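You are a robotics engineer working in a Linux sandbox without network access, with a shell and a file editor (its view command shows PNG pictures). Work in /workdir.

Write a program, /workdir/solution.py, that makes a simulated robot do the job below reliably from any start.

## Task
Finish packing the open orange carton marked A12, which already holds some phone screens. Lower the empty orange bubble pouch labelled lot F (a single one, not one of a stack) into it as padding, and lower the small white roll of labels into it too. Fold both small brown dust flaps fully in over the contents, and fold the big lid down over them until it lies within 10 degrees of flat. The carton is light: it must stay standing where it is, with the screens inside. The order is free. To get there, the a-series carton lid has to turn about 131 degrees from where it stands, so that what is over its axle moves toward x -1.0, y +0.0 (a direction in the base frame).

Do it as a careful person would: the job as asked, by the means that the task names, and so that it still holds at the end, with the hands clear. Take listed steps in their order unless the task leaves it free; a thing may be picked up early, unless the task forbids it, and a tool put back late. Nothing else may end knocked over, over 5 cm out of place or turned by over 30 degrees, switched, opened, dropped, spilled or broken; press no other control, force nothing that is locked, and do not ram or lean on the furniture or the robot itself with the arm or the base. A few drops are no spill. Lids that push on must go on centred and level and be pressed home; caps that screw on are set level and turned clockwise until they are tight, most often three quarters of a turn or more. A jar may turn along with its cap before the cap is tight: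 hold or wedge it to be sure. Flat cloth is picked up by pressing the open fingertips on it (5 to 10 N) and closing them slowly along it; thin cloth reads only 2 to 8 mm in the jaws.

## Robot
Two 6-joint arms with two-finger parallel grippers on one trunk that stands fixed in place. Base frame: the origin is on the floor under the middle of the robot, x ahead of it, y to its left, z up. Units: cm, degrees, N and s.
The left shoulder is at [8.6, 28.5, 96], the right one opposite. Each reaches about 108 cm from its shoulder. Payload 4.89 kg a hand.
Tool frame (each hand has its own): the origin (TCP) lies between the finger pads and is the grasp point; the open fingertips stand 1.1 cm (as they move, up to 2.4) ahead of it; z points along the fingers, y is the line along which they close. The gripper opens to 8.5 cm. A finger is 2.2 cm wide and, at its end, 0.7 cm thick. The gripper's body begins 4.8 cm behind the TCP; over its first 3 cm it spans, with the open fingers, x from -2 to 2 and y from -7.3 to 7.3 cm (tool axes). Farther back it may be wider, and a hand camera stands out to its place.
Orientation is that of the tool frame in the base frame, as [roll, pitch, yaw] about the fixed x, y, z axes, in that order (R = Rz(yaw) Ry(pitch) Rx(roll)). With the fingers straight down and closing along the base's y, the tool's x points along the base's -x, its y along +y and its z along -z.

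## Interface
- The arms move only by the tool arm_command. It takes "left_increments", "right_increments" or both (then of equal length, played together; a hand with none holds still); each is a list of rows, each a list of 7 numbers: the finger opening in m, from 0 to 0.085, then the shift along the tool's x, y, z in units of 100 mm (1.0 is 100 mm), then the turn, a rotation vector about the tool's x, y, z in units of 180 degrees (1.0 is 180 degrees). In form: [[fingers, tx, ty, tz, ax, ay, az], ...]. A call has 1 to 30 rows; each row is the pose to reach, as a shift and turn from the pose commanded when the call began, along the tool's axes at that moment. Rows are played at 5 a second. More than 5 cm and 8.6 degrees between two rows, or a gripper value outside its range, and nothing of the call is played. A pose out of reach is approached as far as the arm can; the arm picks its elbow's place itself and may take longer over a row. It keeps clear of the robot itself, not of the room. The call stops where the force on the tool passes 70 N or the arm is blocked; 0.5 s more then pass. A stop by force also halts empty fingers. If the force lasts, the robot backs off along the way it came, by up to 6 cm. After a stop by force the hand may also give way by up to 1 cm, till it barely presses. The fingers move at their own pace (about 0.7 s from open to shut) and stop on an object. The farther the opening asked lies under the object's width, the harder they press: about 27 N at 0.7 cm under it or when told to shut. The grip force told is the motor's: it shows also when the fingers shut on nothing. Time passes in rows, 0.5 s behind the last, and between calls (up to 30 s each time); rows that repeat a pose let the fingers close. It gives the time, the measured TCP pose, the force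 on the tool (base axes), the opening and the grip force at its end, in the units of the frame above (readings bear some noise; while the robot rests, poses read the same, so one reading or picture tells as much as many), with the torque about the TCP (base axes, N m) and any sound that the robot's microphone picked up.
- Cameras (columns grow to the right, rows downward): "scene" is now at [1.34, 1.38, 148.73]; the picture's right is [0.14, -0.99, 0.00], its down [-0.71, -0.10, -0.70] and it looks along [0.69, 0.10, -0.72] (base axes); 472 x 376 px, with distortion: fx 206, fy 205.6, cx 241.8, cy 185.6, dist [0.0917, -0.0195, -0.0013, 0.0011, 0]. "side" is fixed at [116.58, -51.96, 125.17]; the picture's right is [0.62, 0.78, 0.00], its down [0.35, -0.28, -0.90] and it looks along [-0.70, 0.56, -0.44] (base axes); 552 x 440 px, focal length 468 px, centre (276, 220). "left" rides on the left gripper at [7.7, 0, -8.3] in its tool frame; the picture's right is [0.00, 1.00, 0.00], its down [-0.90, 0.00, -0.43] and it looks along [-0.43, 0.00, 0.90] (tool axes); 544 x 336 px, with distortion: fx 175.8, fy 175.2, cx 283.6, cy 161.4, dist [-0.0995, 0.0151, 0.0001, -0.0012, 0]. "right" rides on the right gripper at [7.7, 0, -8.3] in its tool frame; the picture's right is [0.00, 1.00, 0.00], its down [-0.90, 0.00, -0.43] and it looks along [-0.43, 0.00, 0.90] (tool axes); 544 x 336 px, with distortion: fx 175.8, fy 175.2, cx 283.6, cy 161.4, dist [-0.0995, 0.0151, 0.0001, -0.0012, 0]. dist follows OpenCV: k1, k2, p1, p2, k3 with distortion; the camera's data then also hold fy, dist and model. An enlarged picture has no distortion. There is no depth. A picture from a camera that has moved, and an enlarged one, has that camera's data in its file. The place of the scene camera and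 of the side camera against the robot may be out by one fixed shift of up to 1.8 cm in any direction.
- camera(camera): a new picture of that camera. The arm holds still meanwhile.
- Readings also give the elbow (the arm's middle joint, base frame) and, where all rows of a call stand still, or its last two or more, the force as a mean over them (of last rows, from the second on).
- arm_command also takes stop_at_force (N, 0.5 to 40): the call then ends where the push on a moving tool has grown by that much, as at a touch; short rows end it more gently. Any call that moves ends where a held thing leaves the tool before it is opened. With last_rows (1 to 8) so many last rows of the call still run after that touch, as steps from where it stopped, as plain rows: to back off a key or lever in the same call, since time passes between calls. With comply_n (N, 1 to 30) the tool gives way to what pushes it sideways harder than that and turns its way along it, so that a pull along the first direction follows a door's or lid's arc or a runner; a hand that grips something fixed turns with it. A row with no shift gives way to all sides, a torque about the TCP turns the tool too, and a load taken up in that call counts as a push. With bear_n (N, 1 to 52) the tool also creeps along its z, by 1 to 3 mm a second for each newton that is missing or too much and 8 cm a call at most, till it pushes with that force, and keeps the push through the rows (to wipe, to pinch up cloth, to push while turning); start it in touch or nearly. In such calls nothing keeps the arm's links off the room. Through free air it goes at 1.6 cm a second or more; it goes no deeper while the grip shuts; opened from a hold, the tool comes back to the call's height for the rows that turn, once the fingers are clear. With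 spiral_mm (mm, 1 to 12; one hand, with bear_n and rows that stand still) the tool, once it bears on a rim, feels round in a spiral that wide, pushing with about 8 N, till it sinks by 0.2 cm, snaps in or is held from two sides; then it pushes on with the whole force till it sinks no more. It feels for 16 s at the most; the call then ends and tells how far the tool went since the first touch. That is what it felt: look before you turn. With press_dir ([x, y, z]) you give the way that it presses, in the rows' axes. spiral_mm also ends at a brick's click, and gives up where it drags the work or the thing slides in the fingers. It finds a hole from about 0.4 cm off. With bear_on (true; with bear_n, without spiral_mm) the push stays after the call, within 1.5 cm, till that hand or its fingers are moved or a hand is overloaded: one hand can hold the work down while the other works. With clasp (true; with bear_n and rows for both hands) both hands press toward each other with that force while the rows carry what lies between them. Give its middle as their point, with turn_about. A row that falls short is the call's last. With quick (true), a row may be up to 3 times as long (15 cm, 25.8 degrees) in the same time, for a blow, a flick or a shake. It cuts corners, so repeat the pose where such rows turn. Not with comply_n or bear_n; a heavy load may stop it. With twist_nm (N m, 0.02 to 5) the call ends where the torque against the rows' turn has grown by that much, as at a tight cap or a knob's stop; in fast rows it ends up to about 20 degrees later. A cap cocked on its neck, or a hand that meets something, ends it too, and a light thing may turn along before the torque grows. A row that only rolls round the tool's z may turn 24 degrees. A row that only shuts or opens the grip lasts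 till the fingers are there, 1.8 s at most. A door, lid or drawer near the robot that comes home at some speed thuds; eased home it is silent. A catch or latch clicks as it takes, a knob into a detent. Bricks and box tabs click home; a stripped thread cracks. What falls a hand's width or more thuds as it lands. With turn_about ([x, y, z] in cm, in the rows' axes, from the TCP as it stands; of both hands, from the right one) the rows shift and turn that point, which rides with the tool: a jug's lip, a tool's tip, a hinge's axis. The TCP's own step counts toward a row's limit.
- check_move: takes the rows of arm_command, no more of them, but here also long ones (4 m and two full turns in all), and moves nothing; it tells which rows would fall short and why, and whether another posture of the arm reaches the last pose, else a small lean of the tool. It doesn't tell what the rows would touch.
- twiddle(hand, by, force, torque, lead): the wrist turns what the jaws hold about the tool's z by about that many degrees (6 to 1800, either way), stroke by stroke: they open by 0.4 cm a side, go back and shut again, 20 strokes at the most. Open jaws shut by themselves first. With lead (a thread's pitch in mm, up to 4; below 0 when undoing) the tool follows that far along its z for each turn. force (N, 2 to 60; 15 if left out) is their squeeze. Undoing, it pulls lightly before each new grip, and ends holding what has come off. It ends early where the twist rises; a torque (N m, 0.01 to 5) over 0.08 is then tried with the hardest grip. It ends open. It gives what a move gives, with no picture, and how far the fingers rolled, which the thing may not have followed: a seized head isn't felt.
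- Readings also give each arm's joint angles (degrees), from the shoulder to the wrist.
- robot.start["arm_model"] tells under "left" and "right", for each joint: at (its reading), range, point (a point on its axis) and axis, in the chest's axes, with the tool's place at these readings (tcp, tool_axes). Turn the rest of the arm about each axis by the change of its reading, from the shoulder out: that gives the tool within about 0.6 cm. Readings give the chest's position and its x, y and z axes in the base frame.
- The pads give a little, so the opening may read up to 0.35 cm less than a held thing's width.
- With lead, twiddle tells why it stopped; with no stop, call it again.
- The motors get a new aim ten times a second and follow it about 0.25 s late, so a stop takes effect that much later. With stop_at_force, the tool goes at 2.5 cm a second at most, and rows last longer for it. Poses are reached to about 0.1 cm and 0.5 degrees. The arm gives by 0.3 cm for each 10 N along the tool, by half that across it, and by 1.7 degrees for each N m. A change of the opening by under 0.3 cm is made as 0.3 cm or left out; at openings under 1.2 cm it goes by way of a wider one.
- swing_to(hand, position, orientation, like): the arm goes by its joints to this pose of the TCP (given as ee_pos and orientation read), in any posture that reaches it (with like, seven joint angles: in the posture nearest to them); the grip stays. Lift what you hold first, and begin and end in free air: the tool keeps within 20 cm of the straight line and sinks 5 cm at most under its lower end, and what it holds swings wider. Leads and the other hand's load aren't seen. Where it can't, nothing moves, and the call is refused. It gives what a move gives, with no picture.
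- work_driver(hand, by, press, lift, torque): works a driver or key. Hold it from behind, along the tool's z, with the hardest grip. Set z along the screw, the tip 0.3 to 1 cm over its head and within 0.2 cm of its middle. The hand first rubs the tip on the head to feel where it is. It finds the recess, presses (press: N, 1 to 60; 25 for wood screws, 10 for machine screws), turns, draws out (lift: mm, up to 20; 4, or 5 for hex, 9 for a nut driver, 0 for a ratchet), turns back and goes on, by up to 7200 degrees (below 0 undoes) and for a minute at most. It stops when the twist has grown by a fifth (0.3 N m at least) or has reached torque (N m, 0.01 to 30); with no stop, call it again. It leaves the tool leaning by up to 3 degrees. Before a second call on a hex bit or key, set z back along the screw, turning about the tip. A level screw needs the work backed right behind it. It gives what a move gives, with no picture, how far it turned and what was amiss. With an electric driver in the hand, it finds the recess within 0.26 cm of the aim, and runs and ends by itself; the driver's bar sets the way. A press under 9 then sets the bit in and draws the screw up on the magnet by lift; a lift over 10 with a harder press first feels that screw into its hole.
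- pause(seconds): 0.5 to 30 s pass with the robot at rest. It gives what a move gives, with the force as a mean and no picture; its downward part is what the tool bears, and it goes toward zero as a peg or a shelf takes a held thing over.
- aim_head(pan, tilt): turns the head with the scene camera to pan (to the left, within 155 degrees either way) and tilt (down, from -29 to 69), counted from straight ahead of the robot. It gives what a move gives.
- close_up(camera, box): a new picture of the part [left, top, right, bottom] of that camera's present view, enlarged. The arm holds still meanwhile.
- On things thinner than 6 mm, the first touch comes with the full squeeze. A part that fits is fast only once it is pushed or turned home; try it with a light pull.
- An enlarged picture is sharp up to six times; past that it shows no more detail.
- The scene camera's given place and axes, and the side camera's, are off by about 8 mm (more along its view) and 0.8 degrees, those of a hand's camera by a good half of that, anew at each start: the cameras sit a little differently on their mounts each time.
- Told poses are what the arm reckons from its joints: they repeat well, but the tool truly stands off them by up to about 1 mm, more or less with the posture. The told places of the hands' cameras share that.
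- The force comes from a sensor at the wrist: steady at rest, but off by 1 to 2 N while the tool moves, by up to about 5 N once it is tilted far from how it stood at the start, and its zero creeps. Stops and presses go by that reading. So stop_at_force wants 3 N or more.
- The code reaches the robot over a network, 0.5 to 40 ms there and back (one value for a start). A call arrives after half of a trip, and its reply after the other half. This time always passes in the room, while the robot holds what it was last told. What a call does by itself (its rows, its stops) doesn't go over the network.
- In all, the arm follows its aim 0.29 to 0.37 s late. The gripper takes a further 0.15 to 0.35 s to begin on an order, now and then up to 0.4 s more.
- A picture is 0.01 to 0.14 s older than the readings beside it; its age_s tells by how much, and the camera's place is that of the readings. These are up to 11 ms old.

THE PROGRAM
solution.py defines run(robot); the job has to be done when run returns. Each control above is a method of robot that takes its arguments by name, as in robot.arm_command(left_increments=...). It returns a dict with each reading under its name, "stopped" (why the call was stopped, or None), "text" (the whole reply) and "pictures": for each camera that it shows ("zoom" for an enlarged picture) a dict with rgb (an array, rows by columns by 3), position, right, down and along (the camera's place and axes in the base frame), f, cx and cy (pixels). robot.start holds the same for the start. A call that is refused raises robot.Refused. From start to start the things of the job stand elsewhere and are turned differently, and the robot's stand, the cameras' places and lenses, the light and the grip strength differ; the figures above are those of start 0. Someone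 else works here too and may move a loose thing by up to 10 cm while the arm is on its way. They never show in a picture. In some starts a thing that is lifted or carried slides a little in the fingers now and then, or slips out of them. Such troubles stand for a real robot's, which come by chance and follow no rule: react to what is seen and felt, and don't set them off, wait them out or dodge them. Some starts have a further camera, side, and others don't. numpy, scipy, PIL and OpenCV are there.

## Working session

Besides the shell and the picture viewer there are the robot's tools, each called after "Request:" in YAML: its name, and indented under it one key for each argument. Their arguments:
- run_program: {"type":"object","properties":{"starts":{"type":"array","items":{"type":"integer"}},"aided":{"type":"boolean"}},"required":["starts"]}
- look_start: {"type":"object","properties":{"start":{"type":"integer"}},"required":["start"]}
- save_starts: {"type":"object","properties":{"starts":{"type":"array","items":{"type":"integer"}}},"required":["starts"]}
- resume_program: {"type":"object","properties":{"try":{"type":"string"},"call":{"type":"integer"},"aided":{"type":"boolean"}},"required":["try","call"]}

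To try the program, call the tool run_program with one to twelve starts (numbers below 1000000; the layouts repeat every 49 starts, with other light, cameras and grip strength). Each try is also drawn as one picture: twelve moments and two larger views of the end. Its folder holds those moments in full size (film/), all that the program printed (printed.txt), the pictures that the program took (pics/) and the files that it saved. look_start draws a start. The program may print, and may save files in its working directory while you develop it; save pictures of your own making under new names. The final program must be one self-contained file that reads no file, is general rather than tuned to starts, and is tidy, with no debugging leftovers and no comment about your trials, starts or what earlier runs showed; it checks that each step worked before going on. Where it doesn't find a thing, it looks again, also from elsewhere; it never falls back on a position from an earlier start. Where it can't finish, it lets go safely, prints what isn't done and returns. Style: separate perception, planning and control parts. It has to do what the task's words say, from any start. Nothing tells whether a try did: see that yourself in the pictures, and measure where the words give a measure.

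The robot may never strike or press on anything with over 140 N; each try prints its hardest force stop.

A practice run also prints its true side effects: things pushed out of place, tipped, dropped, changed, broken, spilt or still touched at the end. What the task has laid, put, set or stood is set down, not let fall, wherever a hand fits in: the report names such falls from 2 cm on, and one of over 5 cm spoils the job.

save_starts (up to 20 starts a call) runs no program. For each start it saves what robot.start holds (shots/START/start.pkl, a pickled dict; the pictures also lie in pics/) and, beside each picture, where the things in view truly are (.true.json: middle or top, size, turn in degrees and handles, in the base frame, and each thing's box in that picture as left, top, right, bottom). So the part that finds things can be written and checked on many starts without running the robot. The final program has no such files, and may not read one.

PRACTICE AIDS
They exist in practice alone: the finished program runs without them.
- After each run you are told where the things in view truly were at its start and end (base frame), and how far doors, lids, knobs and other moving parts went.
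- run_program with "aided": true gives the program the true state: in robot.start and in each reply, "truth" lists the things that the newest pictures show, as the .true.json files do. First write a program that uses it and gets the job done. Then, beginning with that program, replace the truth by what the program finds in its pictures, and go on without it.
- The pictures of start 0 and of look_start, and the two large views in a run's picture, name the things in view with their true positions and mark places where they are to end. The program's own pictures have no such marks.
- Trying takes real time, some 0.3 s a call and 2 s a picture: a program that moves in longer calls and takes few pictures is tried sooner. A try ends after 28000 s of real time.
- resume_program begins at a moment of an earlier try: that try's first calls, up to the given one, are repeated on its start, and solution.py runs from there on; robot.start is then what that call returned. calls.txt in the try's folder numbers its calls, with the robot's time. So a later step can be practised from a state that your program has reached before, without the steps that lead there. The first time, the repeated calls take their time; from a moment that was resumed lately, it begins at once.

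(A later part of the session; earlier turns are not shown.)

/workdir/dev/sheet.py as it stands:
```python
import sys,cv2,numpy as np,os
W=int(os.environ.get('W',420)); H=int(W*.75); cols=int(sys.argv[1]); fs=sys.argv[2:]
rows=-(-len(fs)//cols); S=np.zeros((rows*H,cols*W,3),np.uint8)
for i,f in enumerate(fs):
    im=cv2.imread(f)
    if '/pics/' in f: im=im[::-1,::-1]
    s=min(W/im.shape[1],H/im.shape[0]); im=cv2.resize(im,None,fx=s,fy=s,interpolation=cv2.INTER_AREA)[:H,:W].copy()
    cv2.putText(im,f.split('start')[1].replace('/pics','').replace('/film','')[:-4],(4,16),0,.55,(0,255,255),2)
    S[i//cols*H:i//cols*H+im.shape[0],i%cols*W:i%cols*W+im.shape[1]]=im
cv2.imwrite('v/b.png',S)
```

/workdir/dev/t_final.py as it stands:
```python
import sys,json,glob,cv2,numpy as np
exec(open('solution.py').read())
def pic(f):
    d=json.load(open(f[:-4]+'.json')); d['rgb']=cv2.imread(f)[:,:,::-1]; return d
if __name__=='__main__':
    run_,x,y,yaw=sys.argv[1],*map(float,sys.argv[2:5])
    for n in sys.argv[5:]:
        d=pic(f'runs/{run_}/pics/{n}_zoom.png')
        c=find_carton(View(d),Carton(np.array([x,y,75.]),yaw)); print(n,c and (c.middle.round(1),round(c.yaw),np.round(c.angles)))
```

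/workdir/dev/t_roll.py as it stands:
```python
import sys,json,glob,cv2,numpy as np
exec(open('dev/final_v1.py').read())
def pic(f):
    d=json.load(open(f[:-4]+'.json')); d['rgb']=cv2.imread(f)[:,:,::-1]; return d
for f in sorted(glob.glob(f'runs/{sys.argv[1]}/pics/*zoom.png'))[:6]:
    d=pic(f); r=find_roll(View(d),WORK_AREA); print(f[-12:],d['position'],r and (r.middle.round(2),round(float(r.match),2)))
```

Request:
run_program:
  starts: [3431,3434,3437,3465,3474,3475,7001,7013,7021,7036,7040,7054]
  aided: false

```text
start 3431: the program ran to its end; ended at 290 s after 105 calls; force stops 0; side effects: none; picture: runs/030_start3431/film.png
truly, at the start (base frame, cm): lot f pouch middle [78.9, -20.5, 75.4]; tuck-top a-series carton middle [64.4, 11.2, 80.1], turned 0.0 degrees; small label roll middle [68.4, -5.2, 76.8], turned -94.0 degrees; near dust flap of the a-series carton middle [64.4, -0.1, 86.7], turned to 142.1 degrees (shut 0.0, open 150.0); far dust flap of the a-series carton middle [64.2, 22.5, 86.7], turned to 142.1 degrees (shut 0.0, open 150.0); a-series carton lid middle [73.1, 11.3, 88.9], turned to 135.4 degrees (shut 0.0, open 175.0); lamp switch middle [71.1, -32.5, 129.3], turned to 12.0 degrees (shut -12.0, open 12.0); lamp head middle [75.1, -32.5, 128.8], turned to -72.0 degrees (shut 0.0, open -72.0); a-series carton tuck flap middle [76.0, 11.3, 93.3], turned to 18.0 degrees (shut 4.0, open 90.0); protective film middle [64.5, 11.5, 76.4], its own corners [[61.0, 3.3, 76.4], [67.9, 3.3, 76.5], [67.8, 19.1, 76.4], [60.9, 19.0, 76.4]], 100% lying open; lot f phone screen middle [64.4, 11.2, 76.3], turned 0.0 degrees; rubber band middle [90.0, -22.7, 75.2], turned -55.0 degrees
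truly, at the end (base frame, cm): lot f pouch middle [64.4, 11.1, 81.1]; tuck-top a-series carton middle [64.4, 11.1, 80.1], turned 1.0 degrees; small label roll middle [64.2, 11.3, 78.2], turned -124.0 degrees; near dust flap of the a-series carton middle [64.4, 3.8, 85.2], turned to -5.0 degrees (shut 0.0, open 150.0); far dust flap of the a-series carton middle [64.2, 18.5, 85.2], turned to -5.0 degrees (shut 0.0, open 150.0); a-series carton lid middle [64.6, 11.1, 85.9], turned to 4.1 degrees (shut 0.0, open 175.0); sticker scrap middle [57.3, -61.1, 75.0], turned -80.0 degrees
truly, parts that move: near dust flap of the a-series carton turns from 0 (shut) to 150 (open) degrees: 142.1 at the start, -5 to 142.2 on the way, -5 at the end; far dust flap of the a-series carton turns from 0 (shut) to 150 (open) degrees: 142.1 at the start, -5 to 142.3 on the way, -5 at the end; a-series carton lid turns from 0 (shut) to 175 (open) degrees: 135.4 at the start, 2.5 to 136.1 on the way, 4.1 at the end; lamp switch turns from -12 (shut) to 12 (open) degrees: 12 at the start, 12 to 12 on the way, 12 at the end; lamp head turns from 0 (shut) to -72 (open) degrees: -72 at the start, -72 to -72 on the way, -72 at the end; a-series carton tuck flap turns from 4 (shut) to 90 (open) degrees: 18 at the start, 17.9 to 32.9 on the way, 22.9 at the end; chair seat turns from 0 (shut) to 90 (open) degrees: 0 at the start, 0 to 0 on the way, 0 at the end; tester switch turns from -12 (shut) to 12 (open) degrees: -12 at the start, -12 to -12 on the way, -12 at the end
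The carton is packed and shut.

start 3434: the program ran to its end; ended at 273 s after 98 calls; force stops 0; side effects: none; picture: runs/030_start3434/film.png
truly, at the start (base frame, cm): lot f pouch middle [88.9, -25.5, 75.4]; tuck-top a-series carton middle [80.0, 5.0, 80.1], turned 0.0 degrees; small label roll middle [68.4, 1.1, 76.8], turned 172.0 degrees; near dust flap of the a-series carton middle [79.9, -6.3, 86.7], turned to 142.1 degrees (shut 0.0, open 150.0); far dust flap of the a-series carton middle [79.9, 16.3, 86.7], turned to 142.1 degrees (shut 0.0, open 150.0); a-series carton lid middle [88.7, 5.0, 88.9], turned to 135.4 degrees (shut 0.0, open 175.0)
truly, at the end (base frame, cm): lot f pouch middle [80.0, 5.3, 81.1]; tuck-top a-series carton middle [80.0, 5.0, 80.1], turned 0.0 degrees; small label roll middle [79.9, 4.7, 78.2], turned 132.0 degrees; near dust flap of the a-series carton middle [79.9, -2.4, 85.2], turned to -5.0 degrees (shut 0.0, open 150.0); far dust flap of the a-series carton middle [79.8, 12.3, 85.2], turned to -5.0 degrees (shut 0.0, open 150.0); a-series carton lid middle [80.1, 5.0, 85.9], turned to 4.1 degrees (shut 0.0, open 175.0)
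truly, parts that move: near dust flap of the a-series carton turns from 0 (shut) to 150 (open) degrees: 142.1 at the start, -5 to 142.2 on the way, -5 at the end; far dust flap of the a-series carton turns from 0 (shut) to 150 (open) degrees: 142.1 at the start, -5 to 142.2 on the way, -5 at the end; a-series carton lid turns from 0 (shut) to 175 (open) degrees: 135.4 at the start, 2.6 to 154 on the way, 4.1 at the end; a-series carton tuck flap turns from 4 (shut) to 90 (open) degrees: 18 at the start, 17.9 to 31.5 on the way, 23 at the end; chair seat turns from 0 (shut) to 90 (open) degrees: 0 at the start, 0 to 0 on the way, 0 at the end; tester switch turns from -12 (shut) to 12 (open) degrees: -12 at the start, -12 to -12 on the way, -12 at the end; test key slides from 0 (shut) to 2 (open) mm: -0 at the start, -0 to -0 on the way, -0 at the end
The carton is packed and shut.

start 3437: the program ran to its end; ended at 223 s after 77 calls; force stops 0; side effects: none; picture: runs/030_start3437/film.png
truly, at the start (base frame, cm): lot f pouch middle [83.9, -15.5, 75.4]; tuck-top a-series carton middle [73.2, 9.1, 80.1], turned 90.0 degrees; small label roll middle [64.3, -19.1, 76.8], turned 157.0 degrees; near dust flap of the a-series carton middle [84.5, 9.0, 86.7], turned to 142.1 degrees (shut 0.0, open 150.0); far dust flap of the a-series carton middle [61.9, 8.9, 86.7], turned to 142.1 degrees (shut 0.0, open 150.0); a-series carton lid middle [73.2, 17.8, 88.9], turned to 135.4 degrees (shut 0.0, open 175.0); a-series carton tuck flap middle [73.1, 20.7, 93.3], turned to 18.0 degrees (shut 4.0, open 90.0); lamp head middle [80.1, -27.5, 128.8], turned to -72.0 degrees (shut 0.0, open -72.0); lot f phone screen middle [73.2, 9.1, 76.3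], turned 90.0 degrees
truly, at the end (base frame, cm): lot f pouch middle [72.8, 9.1, 81.1]; tuck-top a-series carton middle [73.2, 9.1, 80.1], turned 90.0 degrees; small label roll middle [73.0, 9.2, 78.2], turned -75.0 degrees; near dust flap of the a-series carton middle [80.5, 9.0, 85.2], turned to -5.0 degrees (shut 0.0, open 150.0); far dust flap of the a-series carton middle [65.9, 8.9, 85.2], turned to -5.0 degrees (shut 0.0, open 150.0); a-series carton lid middle [73.2, 9.2, 85.9], turned to 4.1 degrees (shut 0.0, open 175.0)
truly, parts that move: near dust flap of the a-series carton turns from 0 (shut) to 150 (open) degrees: 142.1 at the start, -5 to 142.2 on the way, -5 at the end; far dust flap of the a-series carton turns from 0 (shut) to 150 (open) degrees: 142.1 at the start, -5 to 142.3 on the way, -5 at the end; a-series carton lid turns from 0 (shut) to 175 (open) degrees: 135.4 at the start, 2.5 to 136.2 on the way, 4.1 at the end; a-series carton tuck flap turns from 4 (shut) to 90 (open) degrees: 18 at the start, 17.9 to 32.9 on the way, 22.9 at the end; lamp head turns from 0 (shut) to -72 (open) degrees: -72 at the start, -72 to -72 on the way, -72 at the end; lamp switch turns from -12 (shut) to 12 (open) degrees: 12 at the start, 12 to 12 on the way, 12 at the end; chair seat turns from 0 (shut) to 90 (open) degrees: 0 at the start, 0 to 0 on the way, 0 at the end; left cable hatch turns from -1 (shut) to 100 (open) degrees: -0.6 at the start, -0.6 to -0.6 on the way, -0.6 at the end
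The carton is packed and shut.

start 3465: the program ran to its end; ended at 289 s after 111 calls; force stops 0; side effects: none; picture: runs/030_start3465/film.png
truly, at the start (base frame, cm): lot f pouch middle [88.9, -25.5, 75.4]; tuck-top a-series carton middle [82.8, -10.2, 80.1], turned 90.0 degrees; small label roll middle [70.2, -31.7, 76.8], turned 6.0 degrees; near dust flap of the a-series carton middle [94.1, -10.4, 86.7], turned to 142.1 degrees (shut 0.0, open 150.0); far dust flap of the a-series carton middle [71.5, -10.2, 86.7], turned to 142.1 degrees (shut 0.0, open 150.0); a-series carton lid middle [82.9, -1.5, 88.9], turned to 135.4 degrees (shut 0.0, open 175.0); lamp switch middle [81.1, -37.5, 129.3], turned to 12.0 degrees (shut -12.0, open 12.0); lamp head middle [85.1, -37.5, 128.8], turned to -72.0 degrees (shut 0.0, open -72.0); sticker scrap middle [67.3, -66.1, 75.0], turned -80.0 degrees
truly, at the end (base frame, cm): lot f pouch middle [82.3, -10.0, 80.1]; tuck-top a-series carton middle [82.8, -10.2, 80.1], turned 90.0 degrees; small label roll middle [86.0, -10.3, 78.2], turned 89.0 degrees; near dust flap of the a-series carton middle [90.1, -10.4, 85.2], turned to -5.0 degrees (shut 0.0, open 150.0); far dust flap of the a-series carton middle [75.5, -10.3, 85.2], turned to -5.0 degrees (shut 0.0, open 150.0); a-series carton lid middle [82.8, -10.0, 85.9], turned to 4.1 degrees (shut 0.0, open 175.0)
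truly, parts that move: near dust flap of the a-series carton turns from 0 (shut) to 150 (open) degrees: 142.1 at the start, -5 to 142.2 on the way, -5 at the end; far dust flap of the a-series carton turns from 0 (shut) to 150 (open) degrees: 142.1 at the start, -5 to 142.2 on the way, -5 at the end; a-series carton lid turns from 0 (shut) to 175 (open) degrees: 135.4 at the start, 3 to 136.1 on the way, 4.1 at the end; lamp switch turns from -12 (shut) to 12 (open) degrees: 12 at the start, 12 to 12 on the way, 12 at the end; lamp head turns from 0 (shut) to -72 (open) degrees: -72 at the start, -72 to -72 on the way, -72 at the end; a-series carton tuck flap turns from 4 (shut) to 90 (open) degrees: 18 at the start, 17.9 to 29 on the way, 23 at the end; lighter button slides from 0 (shut) to 4 (open) mm: -0 at the start, -0 to -0 on the way, -0 at the end; chair seat turns from 0 (shut) to 90 (open) degrees: 0 at the start, 0 to 0 on the way, 0 at the end
Setback in lowering the label roll into the carton: the fingers did not close across the roll's middle.
The carton is packed and shut.

start 3474: the program ran to its end; ended at 391 s after 128 calls; force stops 0; side effects: none; picture: runs/030_start3474/film.png
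truly, at the start (base frame, cm): lot f pouch middle [88.9, -20.5, 75.4]; tuck-top a-series carton middle [76.0, -6.2, 80.1], turned -180.0 degrees; small label roll middle [74.6, -22.9, 76.8], turned 46.0 degrees; near dust flap of the a-series carton middle [76.1, 5.1, 86.7], turned to 142.1 degrees (shut 0.0, open 150.0); far dust flap of the a-series carton middle [76.2, -17.5, 86.7], turned to 142.1 degrees (shut 0.0, open 150.0); a-series carton lid middle [67.3, -6.3, 88.9], turned to 135.4 degrees (shut 0.0, open 175.0); lamp switch middle [81.1, -32.5, 129.3], turned to 12.0 degrees (shut -12.0, open 12.0); a-series carton tuck flap middle [64.4, -6.3, 93.3], turned to 18.0 degrees (shut 4.0, open 90.0); lamp head middle [85.1, -32.5, 128.8], turned to -72.0 degrees (shut 0.0, open -72.0)
truly, at the end (base frame, cm): lot f pouch middle [75.8, -5.8, 81.1]; tuck-top a-series carton middle [76.0, -6.1, 80.1], turned -180.0 degrees; small label roll middle [76.0, -6.1, 78.2], turned -133.0 degrees; near dust flap of the a-series carton middle [76.1, 1.3, 85.2], turned to -5.0 degrees (shut 0.0, open 150.0); far dust flap of the a-series carton middle [76.1, -13.4, 85.2], turned to -5.0 degrees (shut 0.0, open 150.0); a-series carton lid middle [75.8, -6.1, 85.9], turned to 4.1 degrees (shut 0.0, open 175.0)
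truly, parts that move: near dust flap of the a-series carton turns from 0 (shut) to 150 (open) degrees: 142.1 at the start, -5 to 142.2 on the way, -5 at the end; far dust flap of the a-series carton turns from 0 (shut) to 150 (open) degrees: 142.1 at the start, -5 to 142.3 on the way, -5 at the end; a-series carton lid turns from 0 (shut) to 175 (open) degrees: 135.4 at the start, 2.2 to 139.6 on the way, 4.1 at the end; lamp switch turns from -12 (shut) to 12 (open) degrees: 12 at the start, 12 to 12 on the way, 12 at the end; a-series carton tuck flap turns from 4 (shut) to 90 (open) degrees: 18 at the start, 16.7 to 34.6 on the way, 22.9 at the end; lamp head turns from 0 (shut) to -72 (open) degrees: -72 at the start, -72 to -72 on the way, -72 at the end; chair seat turns from 0 (shut) to 90 (open) degrees: 0 at the start, 0 to 0 on the way, 0 at the end; lighter button slides from 0 (shut) to 4 (open) mm: -0 at the start, -0 to -0 on the way, -0 at the end
The carton is packed and shut.

start 3475: the program ran to its end; ended at 278 s after 91 calls; force stops 0; side effects: none; picture: runs/030_start3475/film.png
truly, at the start (base frame, cm): lot f pouch middle [83.9, -20.5, 75.4]; tuck-top a-series carton middle [77.2, 15.9, 80.1], turned -180.0 degrees; small label roll middle [65.6, -26.4, 76.8], turned 51.0 degrees; near dust flap of the a-series carton middle [77.2, 27.2, 86.7], turned to 142.1 degrees (shut 0.0, open 150.0); far dust flap of the a-series carton middle [77.4, 4.6, 86.7], turned to 142.1 degrees (shut 0.0, open 150.0); a-series carton lid middle [68.5, 15.8, 88.9], turned to 135.4 degrees (shut 0.0, open 175.0); a-series carton tuck flap middle [65.6, 15.8, 93.3], turned to 18.0 degrees (shut 4.0, open 90.0); lamp head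 middle [80.1, -32.5, 128.8], turned to -72.0 degrees (shut 0.0, open -72.0); lot f phone screen middle [77.2, 15.9, 76.3], turned -179.0 degrees; sponge middle [92.0, 40.0, 76.6]; microfibre cloth middle [89.4, 23.7, 75.1], its own corners [[82.5, 30.2, 75.1], [83.1, 17.4, 75.2], [95.9, 17.5, 75.1], [95.3, 30.3, 75.3]], 100% lying open
truly, at the end (base frame, cm): lot f pouch middle [77.1, 16.1, 81.1]; tuck-top a-series carton middle [77.2, 16.5, 80.1], turned -180.0 degrees; small label roll middle [77.1, 16.3, 78.2], turned -79.0 degrees; near dust flap of the a-series carton middle [77.2, 23.8, 85.2], turned to -5.0 degrees (shut 0.0, open 150.0); far dust flap of the a-series carton middle [77.3, 9.2, 85.2], turned to -5.0 degrees (shut 0.0, open 150.0); a-series carton lid middle [77.0, 16.5, 85.9], turned to 4.1 degrees (shut 0.0, open 175.0)
truly, parts that move: near dust flap of the a-series carton turns from 0 (shut) to 150 (open) degrees: 142.1 at the start, -5 to 142.2 on the way, -5 at the end; far dust flap of the a-series carton turns from 0 (shut) to 150 (open) degrees: 142.1 at the start, -5 to 142.3 on the way, -5 at the end; a-series carton lid turns from 0 (shut) to 175 (open) degrees: 135.4 at the start, 2.5 to 136.2 on the way, 4.1 at the end; a-series carton tuck flap turns from 4 (shut) to 90 (open) degrees: 18 at the start, 17.9 to 32.8 on the way, 23 at the end; lamp head turns from 0 (shut) to -72 (open) degrees: -72 at the start, -72 to -72 on the way, -72 at the end; lamp switch turns from -12 (shut) to 12 (open) degrees: 12 at the start, 12 to 12 on the way, 12 at the end; chair seat turns from 0 (shut) to 90 (open) degrees: 0 at the start, 0 to 0 on the way, 0 at the end
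The carton is packed and shut.

start 7001: the program ran to its end; ended at 277 s after 101 calls; force stops 0; side effects: none; picture: runs/030_start7001/film.png
truly, at the start (base frame, cm): lot f pouch middle [78.9, -25.5, 75.4]; tuck-top a-series carton middle [70.0, 5.0, 80.1], turned 0.0 degrees; small label roll middle [61.9, -17.4, 76.8], turned 168.0 degrees; near dust flap of the a-series carton middle [69.9, -6.3, 86.7], turned to 142.1 degrees (shut 0.0, open 150.0); far dust flap of the a-series carton middle [69.9, 16.3, 86.7], turned to 142.1 degrees (shut 0.0, open 150.0); a-series carton lid middle [78.7, 5.0, 88.9], turned to 135.4 degrees (shut 0.0, open 175.0); lamp switch middle [71.1, -37.4, 129.3], turned to 12.0 degrees (shut -12.0, open 12.0); a-series carton tuck flap middle [81.6, 5.0, 93.3], turned to 18.0 degrees (shut 4.0, open 90.0); lamp head middle [75.1, -37.5, 128.8], turned to -72.0 degrees (shut 0.0, open -72.0); lot f phone screen middle [70.0, 5.0, 76.3], turned 0.0 degrees; microfibre cloth middle [84.4, 18.7, 75.1], its own corners [[77.5, 25.2, 75.1], [78.1, 12.4, 75.2], [90.9, 12.5, 75.1], [90.3, 25.3, 75.3]], 100% lying open; sponge middle [87.0, 35.0, 76.6]
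truly, at the end (base frame, cm): lot f pouch middle [70.1, 5.1, 81.1]; tuck-top a-series carton middle [70.0, 5.0, 80.1], turned 0.0 degrees; small label roll middle [69.9, 5.0, 78.2], turned 148.0 degrees; near dust flap of the a-series carton middle [69.9, -2.3, 85.2], turned to -5.0 degrees (shut 0.0, open 150.0); far dust flap of the a-series carton middle [69.9, 12.3, 85.2], turned to -5.0 degrees (shut 0.0, open 150.0); a-series carton lid middle [70.2, 5.0, 85.9], turned to 4.1 degrees (shut 0.0, open 175.0); sticker scrap middle [57.3, -66.0, 75.0], turned -80.0 degrees
truly, parts that move: near dust flap of the a-series carton turns from 0 (shut) to 150 (open) degrees: 142.1 at the start, -5 to 142.2 on the way, -5 at the end; far dust flap of the a-series carton turns from 0 (shut) to 150 (open) degrees: 142.1 at the start, -5 to 142.3 on the way, -5 at the end; a-series carton lid turns from 0 (shut) to 175 (open) degrees: 135.4 at the start, 2.5 to 136.2 on the way, 4.1 at the end; lamp switch turns from -12 (shut) to 12 (open) degrees: 12 at the start, 12 to 12 on the way, 12 at the end; a-series carton tuck flap turns from 4 (shut) to 90 (open) degrees: 18 at the start, 17.9 to 32.8 on the way, 23 at the end; lamp head turns from 0 (shut) to -72 (open) degrees: -72 at the start, -72 to -72 on the way, -72 at the end; chair seat turns from 0 (shut) to 90 (open) degrees: 0 at the start, 0 to 0 on the way, 0 at the end; tester switch turns from -12 (shut) to 12 (open) degrees: -12 at the start, -12 to -12 on the way, -12 at the end
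Setback in lowering the label roll into the carton: the fingers met something on their way to the roll.
The carton is packed and shut.

start 7013: the program ran to its end; ended at 243 s after 88 calls; force stops 0; side effects: none; picture: runs/030_start7013/film.png
truly, at the start (base frame, cm): lot f pouch middle [83.9, -25.5, 75.4]; tuck-top a-series carton middle [75.0, 5.0, 80.1], turned 0.0 degrees; small label roll middle [67.7, -30.9, 76.8], turned 177.0 degrees; near dust flap of the a-series carton middle [74.9, -6.3, 86.7], turned to 142.1 degrees (shut 0.0, open 150.0); far dust flap of the a-series carton middle [74.9, 16.3, 86.7], turned to 142.1 degrees (shut 0.0, open 150.0); a-series carton lid middle [83.7, 5.0, 88.9], turned to 135.4 degrees (shut 0.0, open 175.0); lamp head middle [80.1, -37.5, 128.8], turned to -72.0 degrees (shut 0.0, open -72.0); delivery note middle [80.2, -53.7, 75.0], its own corners [[66.0, -53.6, 75.0], [73.3, -66.1, 75.0], [94.5, -53.9, 75.0], [87.2, -41.3, 75.0]], 100% lying open; a-series carton tuck flap middle [86.6, 5.0, 93.3], turned to 18.0 degrees (shut 4.0, open 90.0); mobile phone middle [84.3, -56.0, 76.1], turned -93.0 degrees; rubber band middle [95.0, -27.7, 75.2], turned -55.0 degrees; lot g pouch middle [84.4, -56.4, 75.3]; lighter middle [72.5, -63.6, 75.6], turned -97.0 degrees
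truly, at the end (base frame, cm): lot f pouch middle [75.1, 5.1, 81.1]; tuck-top a-series carton middle [75.0, 5.0, 80.1], turned 0.0 degrees; small label roll middle [75.2, 4.9, 78.2], turned 176.0 degrees; near dust flap of the a-series carton middle [74.9, -2.4, 85.2], turned to -5.0 degrees (shut 0.0, open 150.0); far dust flap of the a-series carton middle [74.9, 12.3, 85.2], turned to -5.0 degrees (shut 0.0, open 150.0); a-series carton lid middle [75.2, 5.0, 85.9], turned to 4.1 degrees (shut 0.0, open 175.0)
truly, parts that move: near dust flap of the a-series carton turns from 0 (shut) to 150 (open) degrees: 142.1 at the start, -5 to 142.1 on the way, -5 at the end; far dust flap of the a-series carton turns from 0 (shut) to 150 (open) degrees: 142.1 at the start, -5 to 142.2 on the way, -5 at the end; a-series carton lid turns from 0 (shut) to 175 (open) degrees: 135.4 at the start, 2.4 to 136.1 on the way, 4.1 at the end; lamp head turns from 0 (shut) to -72 (open) degrees: -72 at the start, -72 to -72 on the way, -72 at the end; a-series carton tuck flap turns from 4 (shut) to 90 (open) degrees: 18 at the start, 17.9 to 33.1 on the way, 23 at the end; lamp switch turns from -12 (shut) to 12 (open) degrees: 12 at the start, 12 to 12 on the way, 12 at the end; lighter button slides from 0 (shut) to 4 (open) mm: -0 at the start, -0 to -0 on the way, -0 at the end; chair seat turns from 0 (shut) to 90 (open) degrees: 0 at the start, 0 to 0 on the way, 0 at the end
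The carton is packed and shut.

start 7021: the program ran to its end; ended at 242 s after 92 calls; force stops 0; side effects: none; picture: runs/030_start7021/film.png
truly, at the start (base frame, cm): lot f pouch middle [83.9, -20.5, 75.4]; tuck-top a-series carton middle [75.0, 10.0, 80.1], turned 0.0 degrees; small label roll middle [71.3, -16.5, 76.8], turned 96.0 degrees; near dust flap of the a-series carton middle [74.9, -1.3, 86.7], turned to 142.1 degrees (shut 0.0, open 150.0); far dust flap of the a-series carton middle [74.9, 21.3, 86.7], turned to 142.1 degrees (shut 0.0, open 150.0); a-series carton lid middle [83.7, 10.0, 88.9], turned to 135.4 degrees (shut 0.0, open 175.0); lamp head middle [80.1, -32.5, 128.8], turned to -72.0 degrees (shut 0.0, open -72.0)
truly, at the end (base frame, cm): lot f pouch middle [75.0, 10.4, 81.1]; tuck-top a-series carton middle [75.0, 10.0, 80.1], turned 0.0 degrees; small label roll middle [75.3, 10.0, 78.2], turned 136.0 degrees; near dust flap of the a-series carton middle [74.9, 2.7, 85.2], turned to -5.0 degrees (shut 0.0, open 150.0); far dust flap of the a-series carton middle [74.9, 17.3, 85.2], turned to -5.0 degrees (shut 0.0, open 150.0); a-series carton lid middle [75.2, 10.0, 85.9], turned to 4.2 degrees (shut 0.0, open 175.0)
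truly, parts that move: near dust flap of the a-series carton turns from 0 (shut) to 150 (open) degrees: 142.1 at the start, -5 to 142.2 on the way, -5 at the end; far dust flap of the a-series carton turns from 0 (shut) to 150 (open) degrees: 142.1 at the start, -5 to 142.3 on the way, -5 at the end; a-series carton lid turns from 0 (shut) to 175 (open) degrees: 135.4 at the start, 2.4 to 136.1 on the way, 4.2 at the end; lamp head turns from 0 (shut) to -72 (open) degrees: -72 at the start, -72 to -72 on the way, -72 at the end; lamp switch turns from -12 (shut) to 12 (open) degrees: 12 at the start, 12 to 12 on the way, 12 at the end; a-series carton tuck flap turns from 4 (shut) to 90 (open) degrees: 18 at the start, 17.9 to 33.1 on the way, 22.8 at the end; chair seat turns from 0 (shut) to 90 (open) degrees: 0 at the start, 0 to 0 on the way, 0 at the end; tester switch turns from -12 (shut) to 12 (open) degrees: -12 at the start, -12 to -12 on the way, -12 at the end
The carton is packed and shut.

start 7036: the program ran to its end; ended at 247 s after 90 calls; force stops 0; side effects: none; picture: runs/030_start7036/film.png
truly, at the start (base frame, cm): lot f pouch middle [78.9, -25.5, 75.4]; tuck-top a-series carton middle [70.0, 5.0, 80.1], turned 0.0 degrees; small label roll middle [59.9, -27.0, 76.8], turned 12.0 degrees; near dust flap of the a-series carton middle [69.9, -6.3, 86.7], turned to 142.1 degrees (shut 0.0, open 150.0); far dust flap of the a-series carton middle [69.9, 16.3, 86.7], turned to 142.1 degrees (shut 0.0, open 150.0); a-series carton lid middle [78.7, 5.0, 88.9], turned to 135.4 degrees (shut 0.0, open 175.0); lamp switch middle [71.1, -37.5, 129.3], turned to 12.0 degrees (shut -12.0, open 12.0); lamp head middle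 [75.1, -37.5, 128.8], turned to -72.0 degrees (shut 0.0, open -72.0); a-series carton tuck flap middle [81.6, 5.0, 93.3], turned to 18.0 degrees (shut 4.0, open 90.0); protective film middle [70.1, 5.3, 76.4], its own corners [[66.5, -2.9, 76.4], [73.5, -2.9, 76.5], [73.5, 12.9, 76.4], [66.5, 12.9, 76.4]], 100% lying open; lot f phone screen middle [70.0, 5.0, 76.3], turned 0.0 degrees; microfibre cloth middle [84.4, 18.7, 75.1], its own corners [[77.5, 25.2, 75.1], [78.1, 12.4, 75.2], [90.9, 12.4, 75.1], [90.3, 25.2, 75.3]], 100% lying open
truly, at the end (base frame, cm): lot f pouch middle [70.0, 5.1, 81.2]; tuck-top a-series carton middle [70.0, 4.9, 80.1], turned 0.0 degrees; small label roll middle [70.3, 4.9, 78.2], turned 12.0 degrees; near dust flap of the a-series carton middle [69.9, -2.4, 85.2], turned to -5.0 degrees (shut 0.0, open 150.0); far dust flap of the a-series carton middle [69.9, 12.3, 85.2], turned to -5.0 degrees (shut 0.0, open 150.0); a-series carton lid middle [70.2, 4.9, 85.9], turned to 4.1 degrees (shut 0.0, open 175.0)
truly, parts that move: near dust flap of the a-series carton turns from 0 (shut) to 150 (open) degrees: 142.1 at the start, -5 to 142.2 on the way, -5 at the end; far dust flap of the a-series carton turns from 0 (shut) to 150 (open) degrees: 142.1 at the start, -5 to 142.2 on the way, -5 at the end; a-series carton lid turns from 0 (shut) to 175 (open) degrees: 135.4 at the start, 2.3 to 142.5 on the way, 4.1 at the end; lamp switch turns from -12 (shut) to 12 (open) degrees: 12 at the start, 12 to 12 on the way, 12 at the end; lamp head turns from 0 (shut) to -72 (open) degrees: -72 at the start, -72 to -72 on the way, -72 at the end; a-series carton tuck flap turns from 4 (shut) to 90 (open) degrees: 18 at the start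, 17.9 to 34.2 on the way, 22.9 at the end; chair seat turns from 0 (shut) to 90 (open) degrees: 0 at the start, 0 to 0 on the way, 0 at the end; lighter button slides from 0 (shut) to 4 (open) mm: -0 at the start, -0 to -0 on the way, -0 at the end
The carton is packed and shut.

start 7040: the program ran to its end; ended at 241 s after 90 calls; force stops 0; side effects: none; picture: runs/030_start7040/film.png
truly, at the start (base frame, cm): lot f pouch middle [78.9, -25.5, 75.4]; tuck-top a-series carton middle [70.0, 5.0, 80.1], turned 0.0 degrees; small label roll middle [60.6, -29.5, 76.8], turned 105.0 degrees; near dust flap of the a-series carton middle [69.9, -6.3, 86.7], turned to 142.1 degrees (shut 0.0, open 150.0); far dust flap of the a-series carton middle [69.9, 16.3, 86.7], turned to 142.1 degrees (shut 0.0, open 150.0); a-series carton lid middle [78.7, 5.0, 88.9], turned to 135.4 degrees (shut 0.0, open 175.0); a-series carton tuck flap middle [81.6, 5.0, 93.3], turned to 18.0 degrees (shut 4.0, open 90.0); protective film middle [70.1, 5.4, 76.4], its own corners [[66.5, -2.9, 76.4], [73.5, -2.9, 76.5], [73.5, 12.9, 76.4], [66.5, 12.9, 76.4]], 100% lying open; lot f phone screen middle [70.0, 5.0, 76.3], turned 0.0 degrees
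truly, at the end (base frame, cm): lot f pouch middle [70.0, 4.8, 81.1]; tuck-top a-series carton middle [70.0, 5.0, 80.1], turned 0.0 degrees; small label roll middle [70.1, 4.8, 78.2], turned 104.0 degrees; near dust flap of the a-series carton middle [69.9, -2.3, 85.2], turned to -5.0 degrees (shut 0.0, open 150.0); far dust flap of the a-series carton middle [69.9, 12.3, 85.2], turned to -5.0 degrees (shut 0.0, open 150.0); a-series carton lid middle [70.2, 5.0, 85.9], turned to 4.1 degrees (shut 0.0, open 175.0); sticker scrap middle [57.3, -66.0, 75.0], turned -80.0 degrees
truly, parts that move: near dust flap of the a-series carton turns from 0 (shut) to 150 (open) degrees: 142.1 at the start, -5 to 142.2 on the way, -5 at the end; far dust flap of the a-series carton turns from 0 (shut) to 150 (open) degrees: 142.1 at the start, -5 to 142.3 on the way, -5 at the end; a-series carton lid turns from 0 (shut) to 175 (open) degrees: 135.4 at the start, 2.4 to 136.1 on the way, 4.1 at the end; a-series carton tuck flap turns from 4 (shut) to 90 (open) degrees: 18 at the start, 17.9 to 33.2 on the way, 23 at the end; lamp switch turns from -12 (shut) to 12 (open) degrees: 12 at the start, 12 to 12 on the way, 12 at the end; lamp head turns from 0 (shut) to -72 (open) degrees: -72 at the start, -72 to -72 on the way, -72 at the end; lighter button slides from 0 (shut) to 4 (open) mm: -0 at the start, -0 to -0 on the way, -0 at the end; chair seat turns from 0 (shut) to 90 (open) degrees: 0 at the start, 0 to 0 on the way, 0 at the end
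The carton is packed and shut.

start 7054: the program ran to its end; ended at 266 s after 91 calls; force stops 0; side effects: none; picture: runs/030_start7054/film.png
truly, at the start (base frame, cm): lot f pouch middle [88.9, -15.5, 75.4]; tuck-top a-series carton middle [80.0, 15.0, 80.1], turned 0.0 degrees; small label roll middle [74.1, -26.7, 76.8], turned 90.0 degrees; near dust flap of the a-series carton middle [79.9, 3.7, 86.7], turned to 142.1 degrees (shut 0.0, open 150.0); far dust flap of the a-series carton middle [79.9, 26.3, 86.7], turned to 142.1 degrees (shut 0.0, open 150.0); a-series carton lid middle [88.7, 15.0, 88.9], turned to 135.4 degrees (shut 0.0, open 175.0); lamp switch middle [81.1, -27.4, 129.3], turned to 12.0 degrees (shut -12.0, open 12.0); lamp head middle [85.1, -27.5, 128.8], turned to -72.0 degrees (shut 0.0, open -72.0)
truly, at the end (base frame, cm): lot f pouch middle [80.0, 15.0, 81.2]; tuck-top a-series carton middle [80.0, 15.0, 80.1], turned 0.0 degrees; small label roll middle [80.1, 15.1, 78.2], turned 106.0 degrees; near dust flap of the a-series carton middle [79.9, 7.7, 85.2], turned to -5.0 degrees (shut 0.0, open 150.0); far dust flap of the a-series carton middle [79.9, 22.3, 85.2], turned to -5.0 degrees (shut 0.0, open 150.0); a-series carton lid middle [80.2, 15.0, 85.9], turned to 4.1 degrees (shut 0.0, open 175.0)
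truly, parts that move: near dust flap of the a-series carton turns from 0 (shut) to 150 (open) degrees: 142.1 at the start, -5 to 142.2 on the way, -5 at the end; far dust flap of the a-series carton turns from 0 (shut) to 150 (open) degrees: 142.1 at the start, -5 to 142.3 on the way, -5 at the end; a-series carton lid turns from 0 (shut) to 175 (open) degrees: 135.4 at the start, 2.4 to 136.2 on the way, 4.1 at the end; lamp switch turns from -12 (shut) to 12 (open) degrees: 12 at the start, 12 to 12 on the way, 12 at the end; lamp head turns from 0 (shut) to -72 (open) degrees: -72 at the start, -72 to -72 on the way, -72 at the end; a-series carton tuck flap turns from 4 (shut) to 90 (open) degrees: 18 at the start, 17.9 to 33.5 on the way, 23 at the end; lighter button slides from 0 (shut) to 4 (open) mm: -0 at the start, -0 to -0 on the way, -0 at the end; chair seat turns from 0 (shut) to 90 (open) degrees: 0 at the start, 0 to 0 on the way, 0 at the end
The carton is packed and shut.
```

```bash
cd /workdir && md5sum solution.py dev/final_v2.py runs/030_start3431/solution.py runs/030_start7054/solution.py && grep -n -i "truth\|open(\|pickle\|SCORE\b" solution.py; for d in runs/030_*; do echo "$d: $(tr '\n' ' ' < $d/printed.txt)"; done
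for s in 3465 7001; do echo $s; python3 dev/t_roll.py 030_start$s; done
for s in "3434 80 5 0" "7036 70 5 0" "3474 76 -6.2 180"; do set -- $s; echo $1; python3 dev/t_final.py 030_start$1 $2 $3 $4 $(ls runs/030_start$1/pics | grep zoom.png | cut -c1-3) | grep -v None; done
W=320 python3 dev/sheet.py 4 $(for d in runs/030_*; do ls $d/pics/*zoom.png | tail -2 | head -1; done) && cp v/b.png v/before_lid.png
W=320 python3 dev/sheet.py 4 $(for d in runs/030_*; do ls $d/pics/*zoom.png | tail -1; done) && cp v/b.png v/after_lid.png
```

```text
77aeb83e17555905787538f6d262be6e  solution.py
77aeb83e17555905787538f6d262be6e  dev/final_v2.py
77aeb83e17555905787538f6d262be6e  runs/030_start3431/solution.py
77aeb83e17555905787538f6d262be6e  runs/030_start7054/solution.py
runs/030_start3431: The carton is packed and shut. 
runs/030_start3434: The carton is packed and shut. 
runs/030_start3437: The carton is packed and shut. 
runs/030_start3465: Setback in lowering the label roll into the carton: the fingers did not close across the roll's middle. The carton is packed and shut. 
runs/030_start3474: The carton is packed and shut. 
runs/030_start3475: The carton is packed and shut. 
runs/030_start7001: Setback in lowering the label roll into the carton: the fingers met something on their way to the roll. The carton is packed and shut. 
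runs/030_start7013: The carton is packed and shut. 
runs/030_start7021: The carton is packed and shut. 
runs/030_start7036: The carton is packed and shut. 
runs/030_start7040: The carton is packed and shut. 
runs/030_start7054: The carton is packed and shut. 
3465
010_zoom.png [44.98, -2.01, 118.92] (array([ 70.3, -31.6,  75. ]), 0.84)
014_zoom.png [66.84, -10.04, 107.22] (array([ 70.27, -31.72,  75.  ]), 0.86)
021_zoom.png [70.06, -14.93, 107.09] (array([ 69.88, -31.62,  75.  ]), 0.89)
025_zoom.png [83.12, -10.78, 111.36] (array([ 70.98, -31.79,  75.  ]), 0.78)
029_zoom.png [58.35, -27.24, 95.03] (array([ 69.39, -31.57,  75.  ]), 0.92)
041_zoom.png [60.44, -23.76, 94.91] (array([ 75.82, -26.03,  75.  ]), 0.6)
7001
010_zoom.png [45.05, -2.01, 118.92] (array([ 61.61, -17.04,  75.  ]), 0.89)
014_zoom.png [63.32, 4.86, 110.45] (array([ 61.55, -15.09,  75.  ]), 0.5)
018_zoom.png [50.75, -8.43, 94.0] (array([ 61.71, -16.96,  75.  ]), 0.92)
029_zoom.png [48.65, -22.03, 93.99] (array([ 64.3 , -13.18,  75.  ]), 0.99)
033_zoom.png [51.59, -18.0, 94.13] (array([ 64.4 , -13.05,  75.  ]), 0.98)
050_zoom.png [63.54, 4.88, 110.51] (array([70.18,  5.27, 75.  ]), 1.0)
3434
010 (array([79.9,  5. , 75. ]), 1, array([140., 143., 140.]))
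014 (array([80. ,  5.2, 75. ]), 0, array([142., 144., 138.]))
049 (array([79.7,  5.3, 75. ]), 0, array([143., 143., 130.]))
7036
010 (array([70.2,  5.2, 75. ]), 0, array([140., 145., 133.]))
014 (array([70.1,  5.2, 75. ]), 0, array([132., 149., 141.]))
037 (array([70.5,  4.8, 75. ]), 0, array([142., 143., 135.]))
3474
010 (array([76.8, -6.4, 75. ]), 181, array([162., 140.,  -6.]))
014 (array([75.9, -6.6, 75. ]), 181, array([145., 144., 135.]))
021 (array([76.1, -6.2, 75. ]), 180, array([151., 141., 138.]))
025 (array([75.7, -6.4, 75. ]), 180, array([149., 157., 156.]))
063 (array([75.9, -5.8, 75. ]), 181, array([143., 141., 138.]))
073 (array([76.1, -6.5, 75. ]), 180, array([143., 147., 138.]))Traceback (most recent call last):
  File "/workdir/dev/t_final.py", line 9, in <module>
    c=find_carton(View(d),Carton(np.array([x,y,75.]),yaw)); print(n,c and (c.middle.round(1),round(c.yaw),np.round(c.angles)))
  File "<string>", line 713, in find_carton
  File "<string>", line 662, in carton_likeness
  File "<string>", line 422, in contrast
  File "<string>", line 400, in at
cv2.error: OpenCV(4.12.0) /io/opencv/modules/imgproc/src/imgwarp.cpp:1703: error: (-215:Assertion failed) !_map1.empty() in function 'remap'

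Traceback (most recent call last):
  File "/workdir/dev/t_final.py", line 9, in <module>
    c=find_carton(View(d),Carton(np.array([x,y,75.]),yaw)); print(n,c and (c.middle.round(1),round(c.yaw),np.round(c.angles)))
  File "<string>", line 713, in find_carton
  File "<string>", line 662, in carton_likeness
  File "<string>", line 422, in contrast
  File "<string>", line 400, in at
cv2.error: OpenCV(4.12.0) /io/opencv/modules/imgproc/src/imgwarp.cpp:1703: error: (-215:Assertion failed) !_map1.empty() in function 'remap'

Traceback (most recent call last):
  File "/workdir/dev/t_final.py", line 9, in <module>
    c=find_carton(View(d),Carton(np.array([x,y,75.]),yaw)); print(n,c and (c.middle.round(1),round(c.yaw),np.round(c.angles)))
  File "<string>", line 713, in find_carton
  File "<string>", line 662, in carton_likeness
  File "<string>", line 422, in contrast
  File "<string>", line 400, in at
cv2.error: OpenCV(4.12.0) /io/opencv/modules/imgproc/src/imgwarp.cpp:1703: error: (-215:Assertion failed) !_map1.empty() in function 'remap'
```

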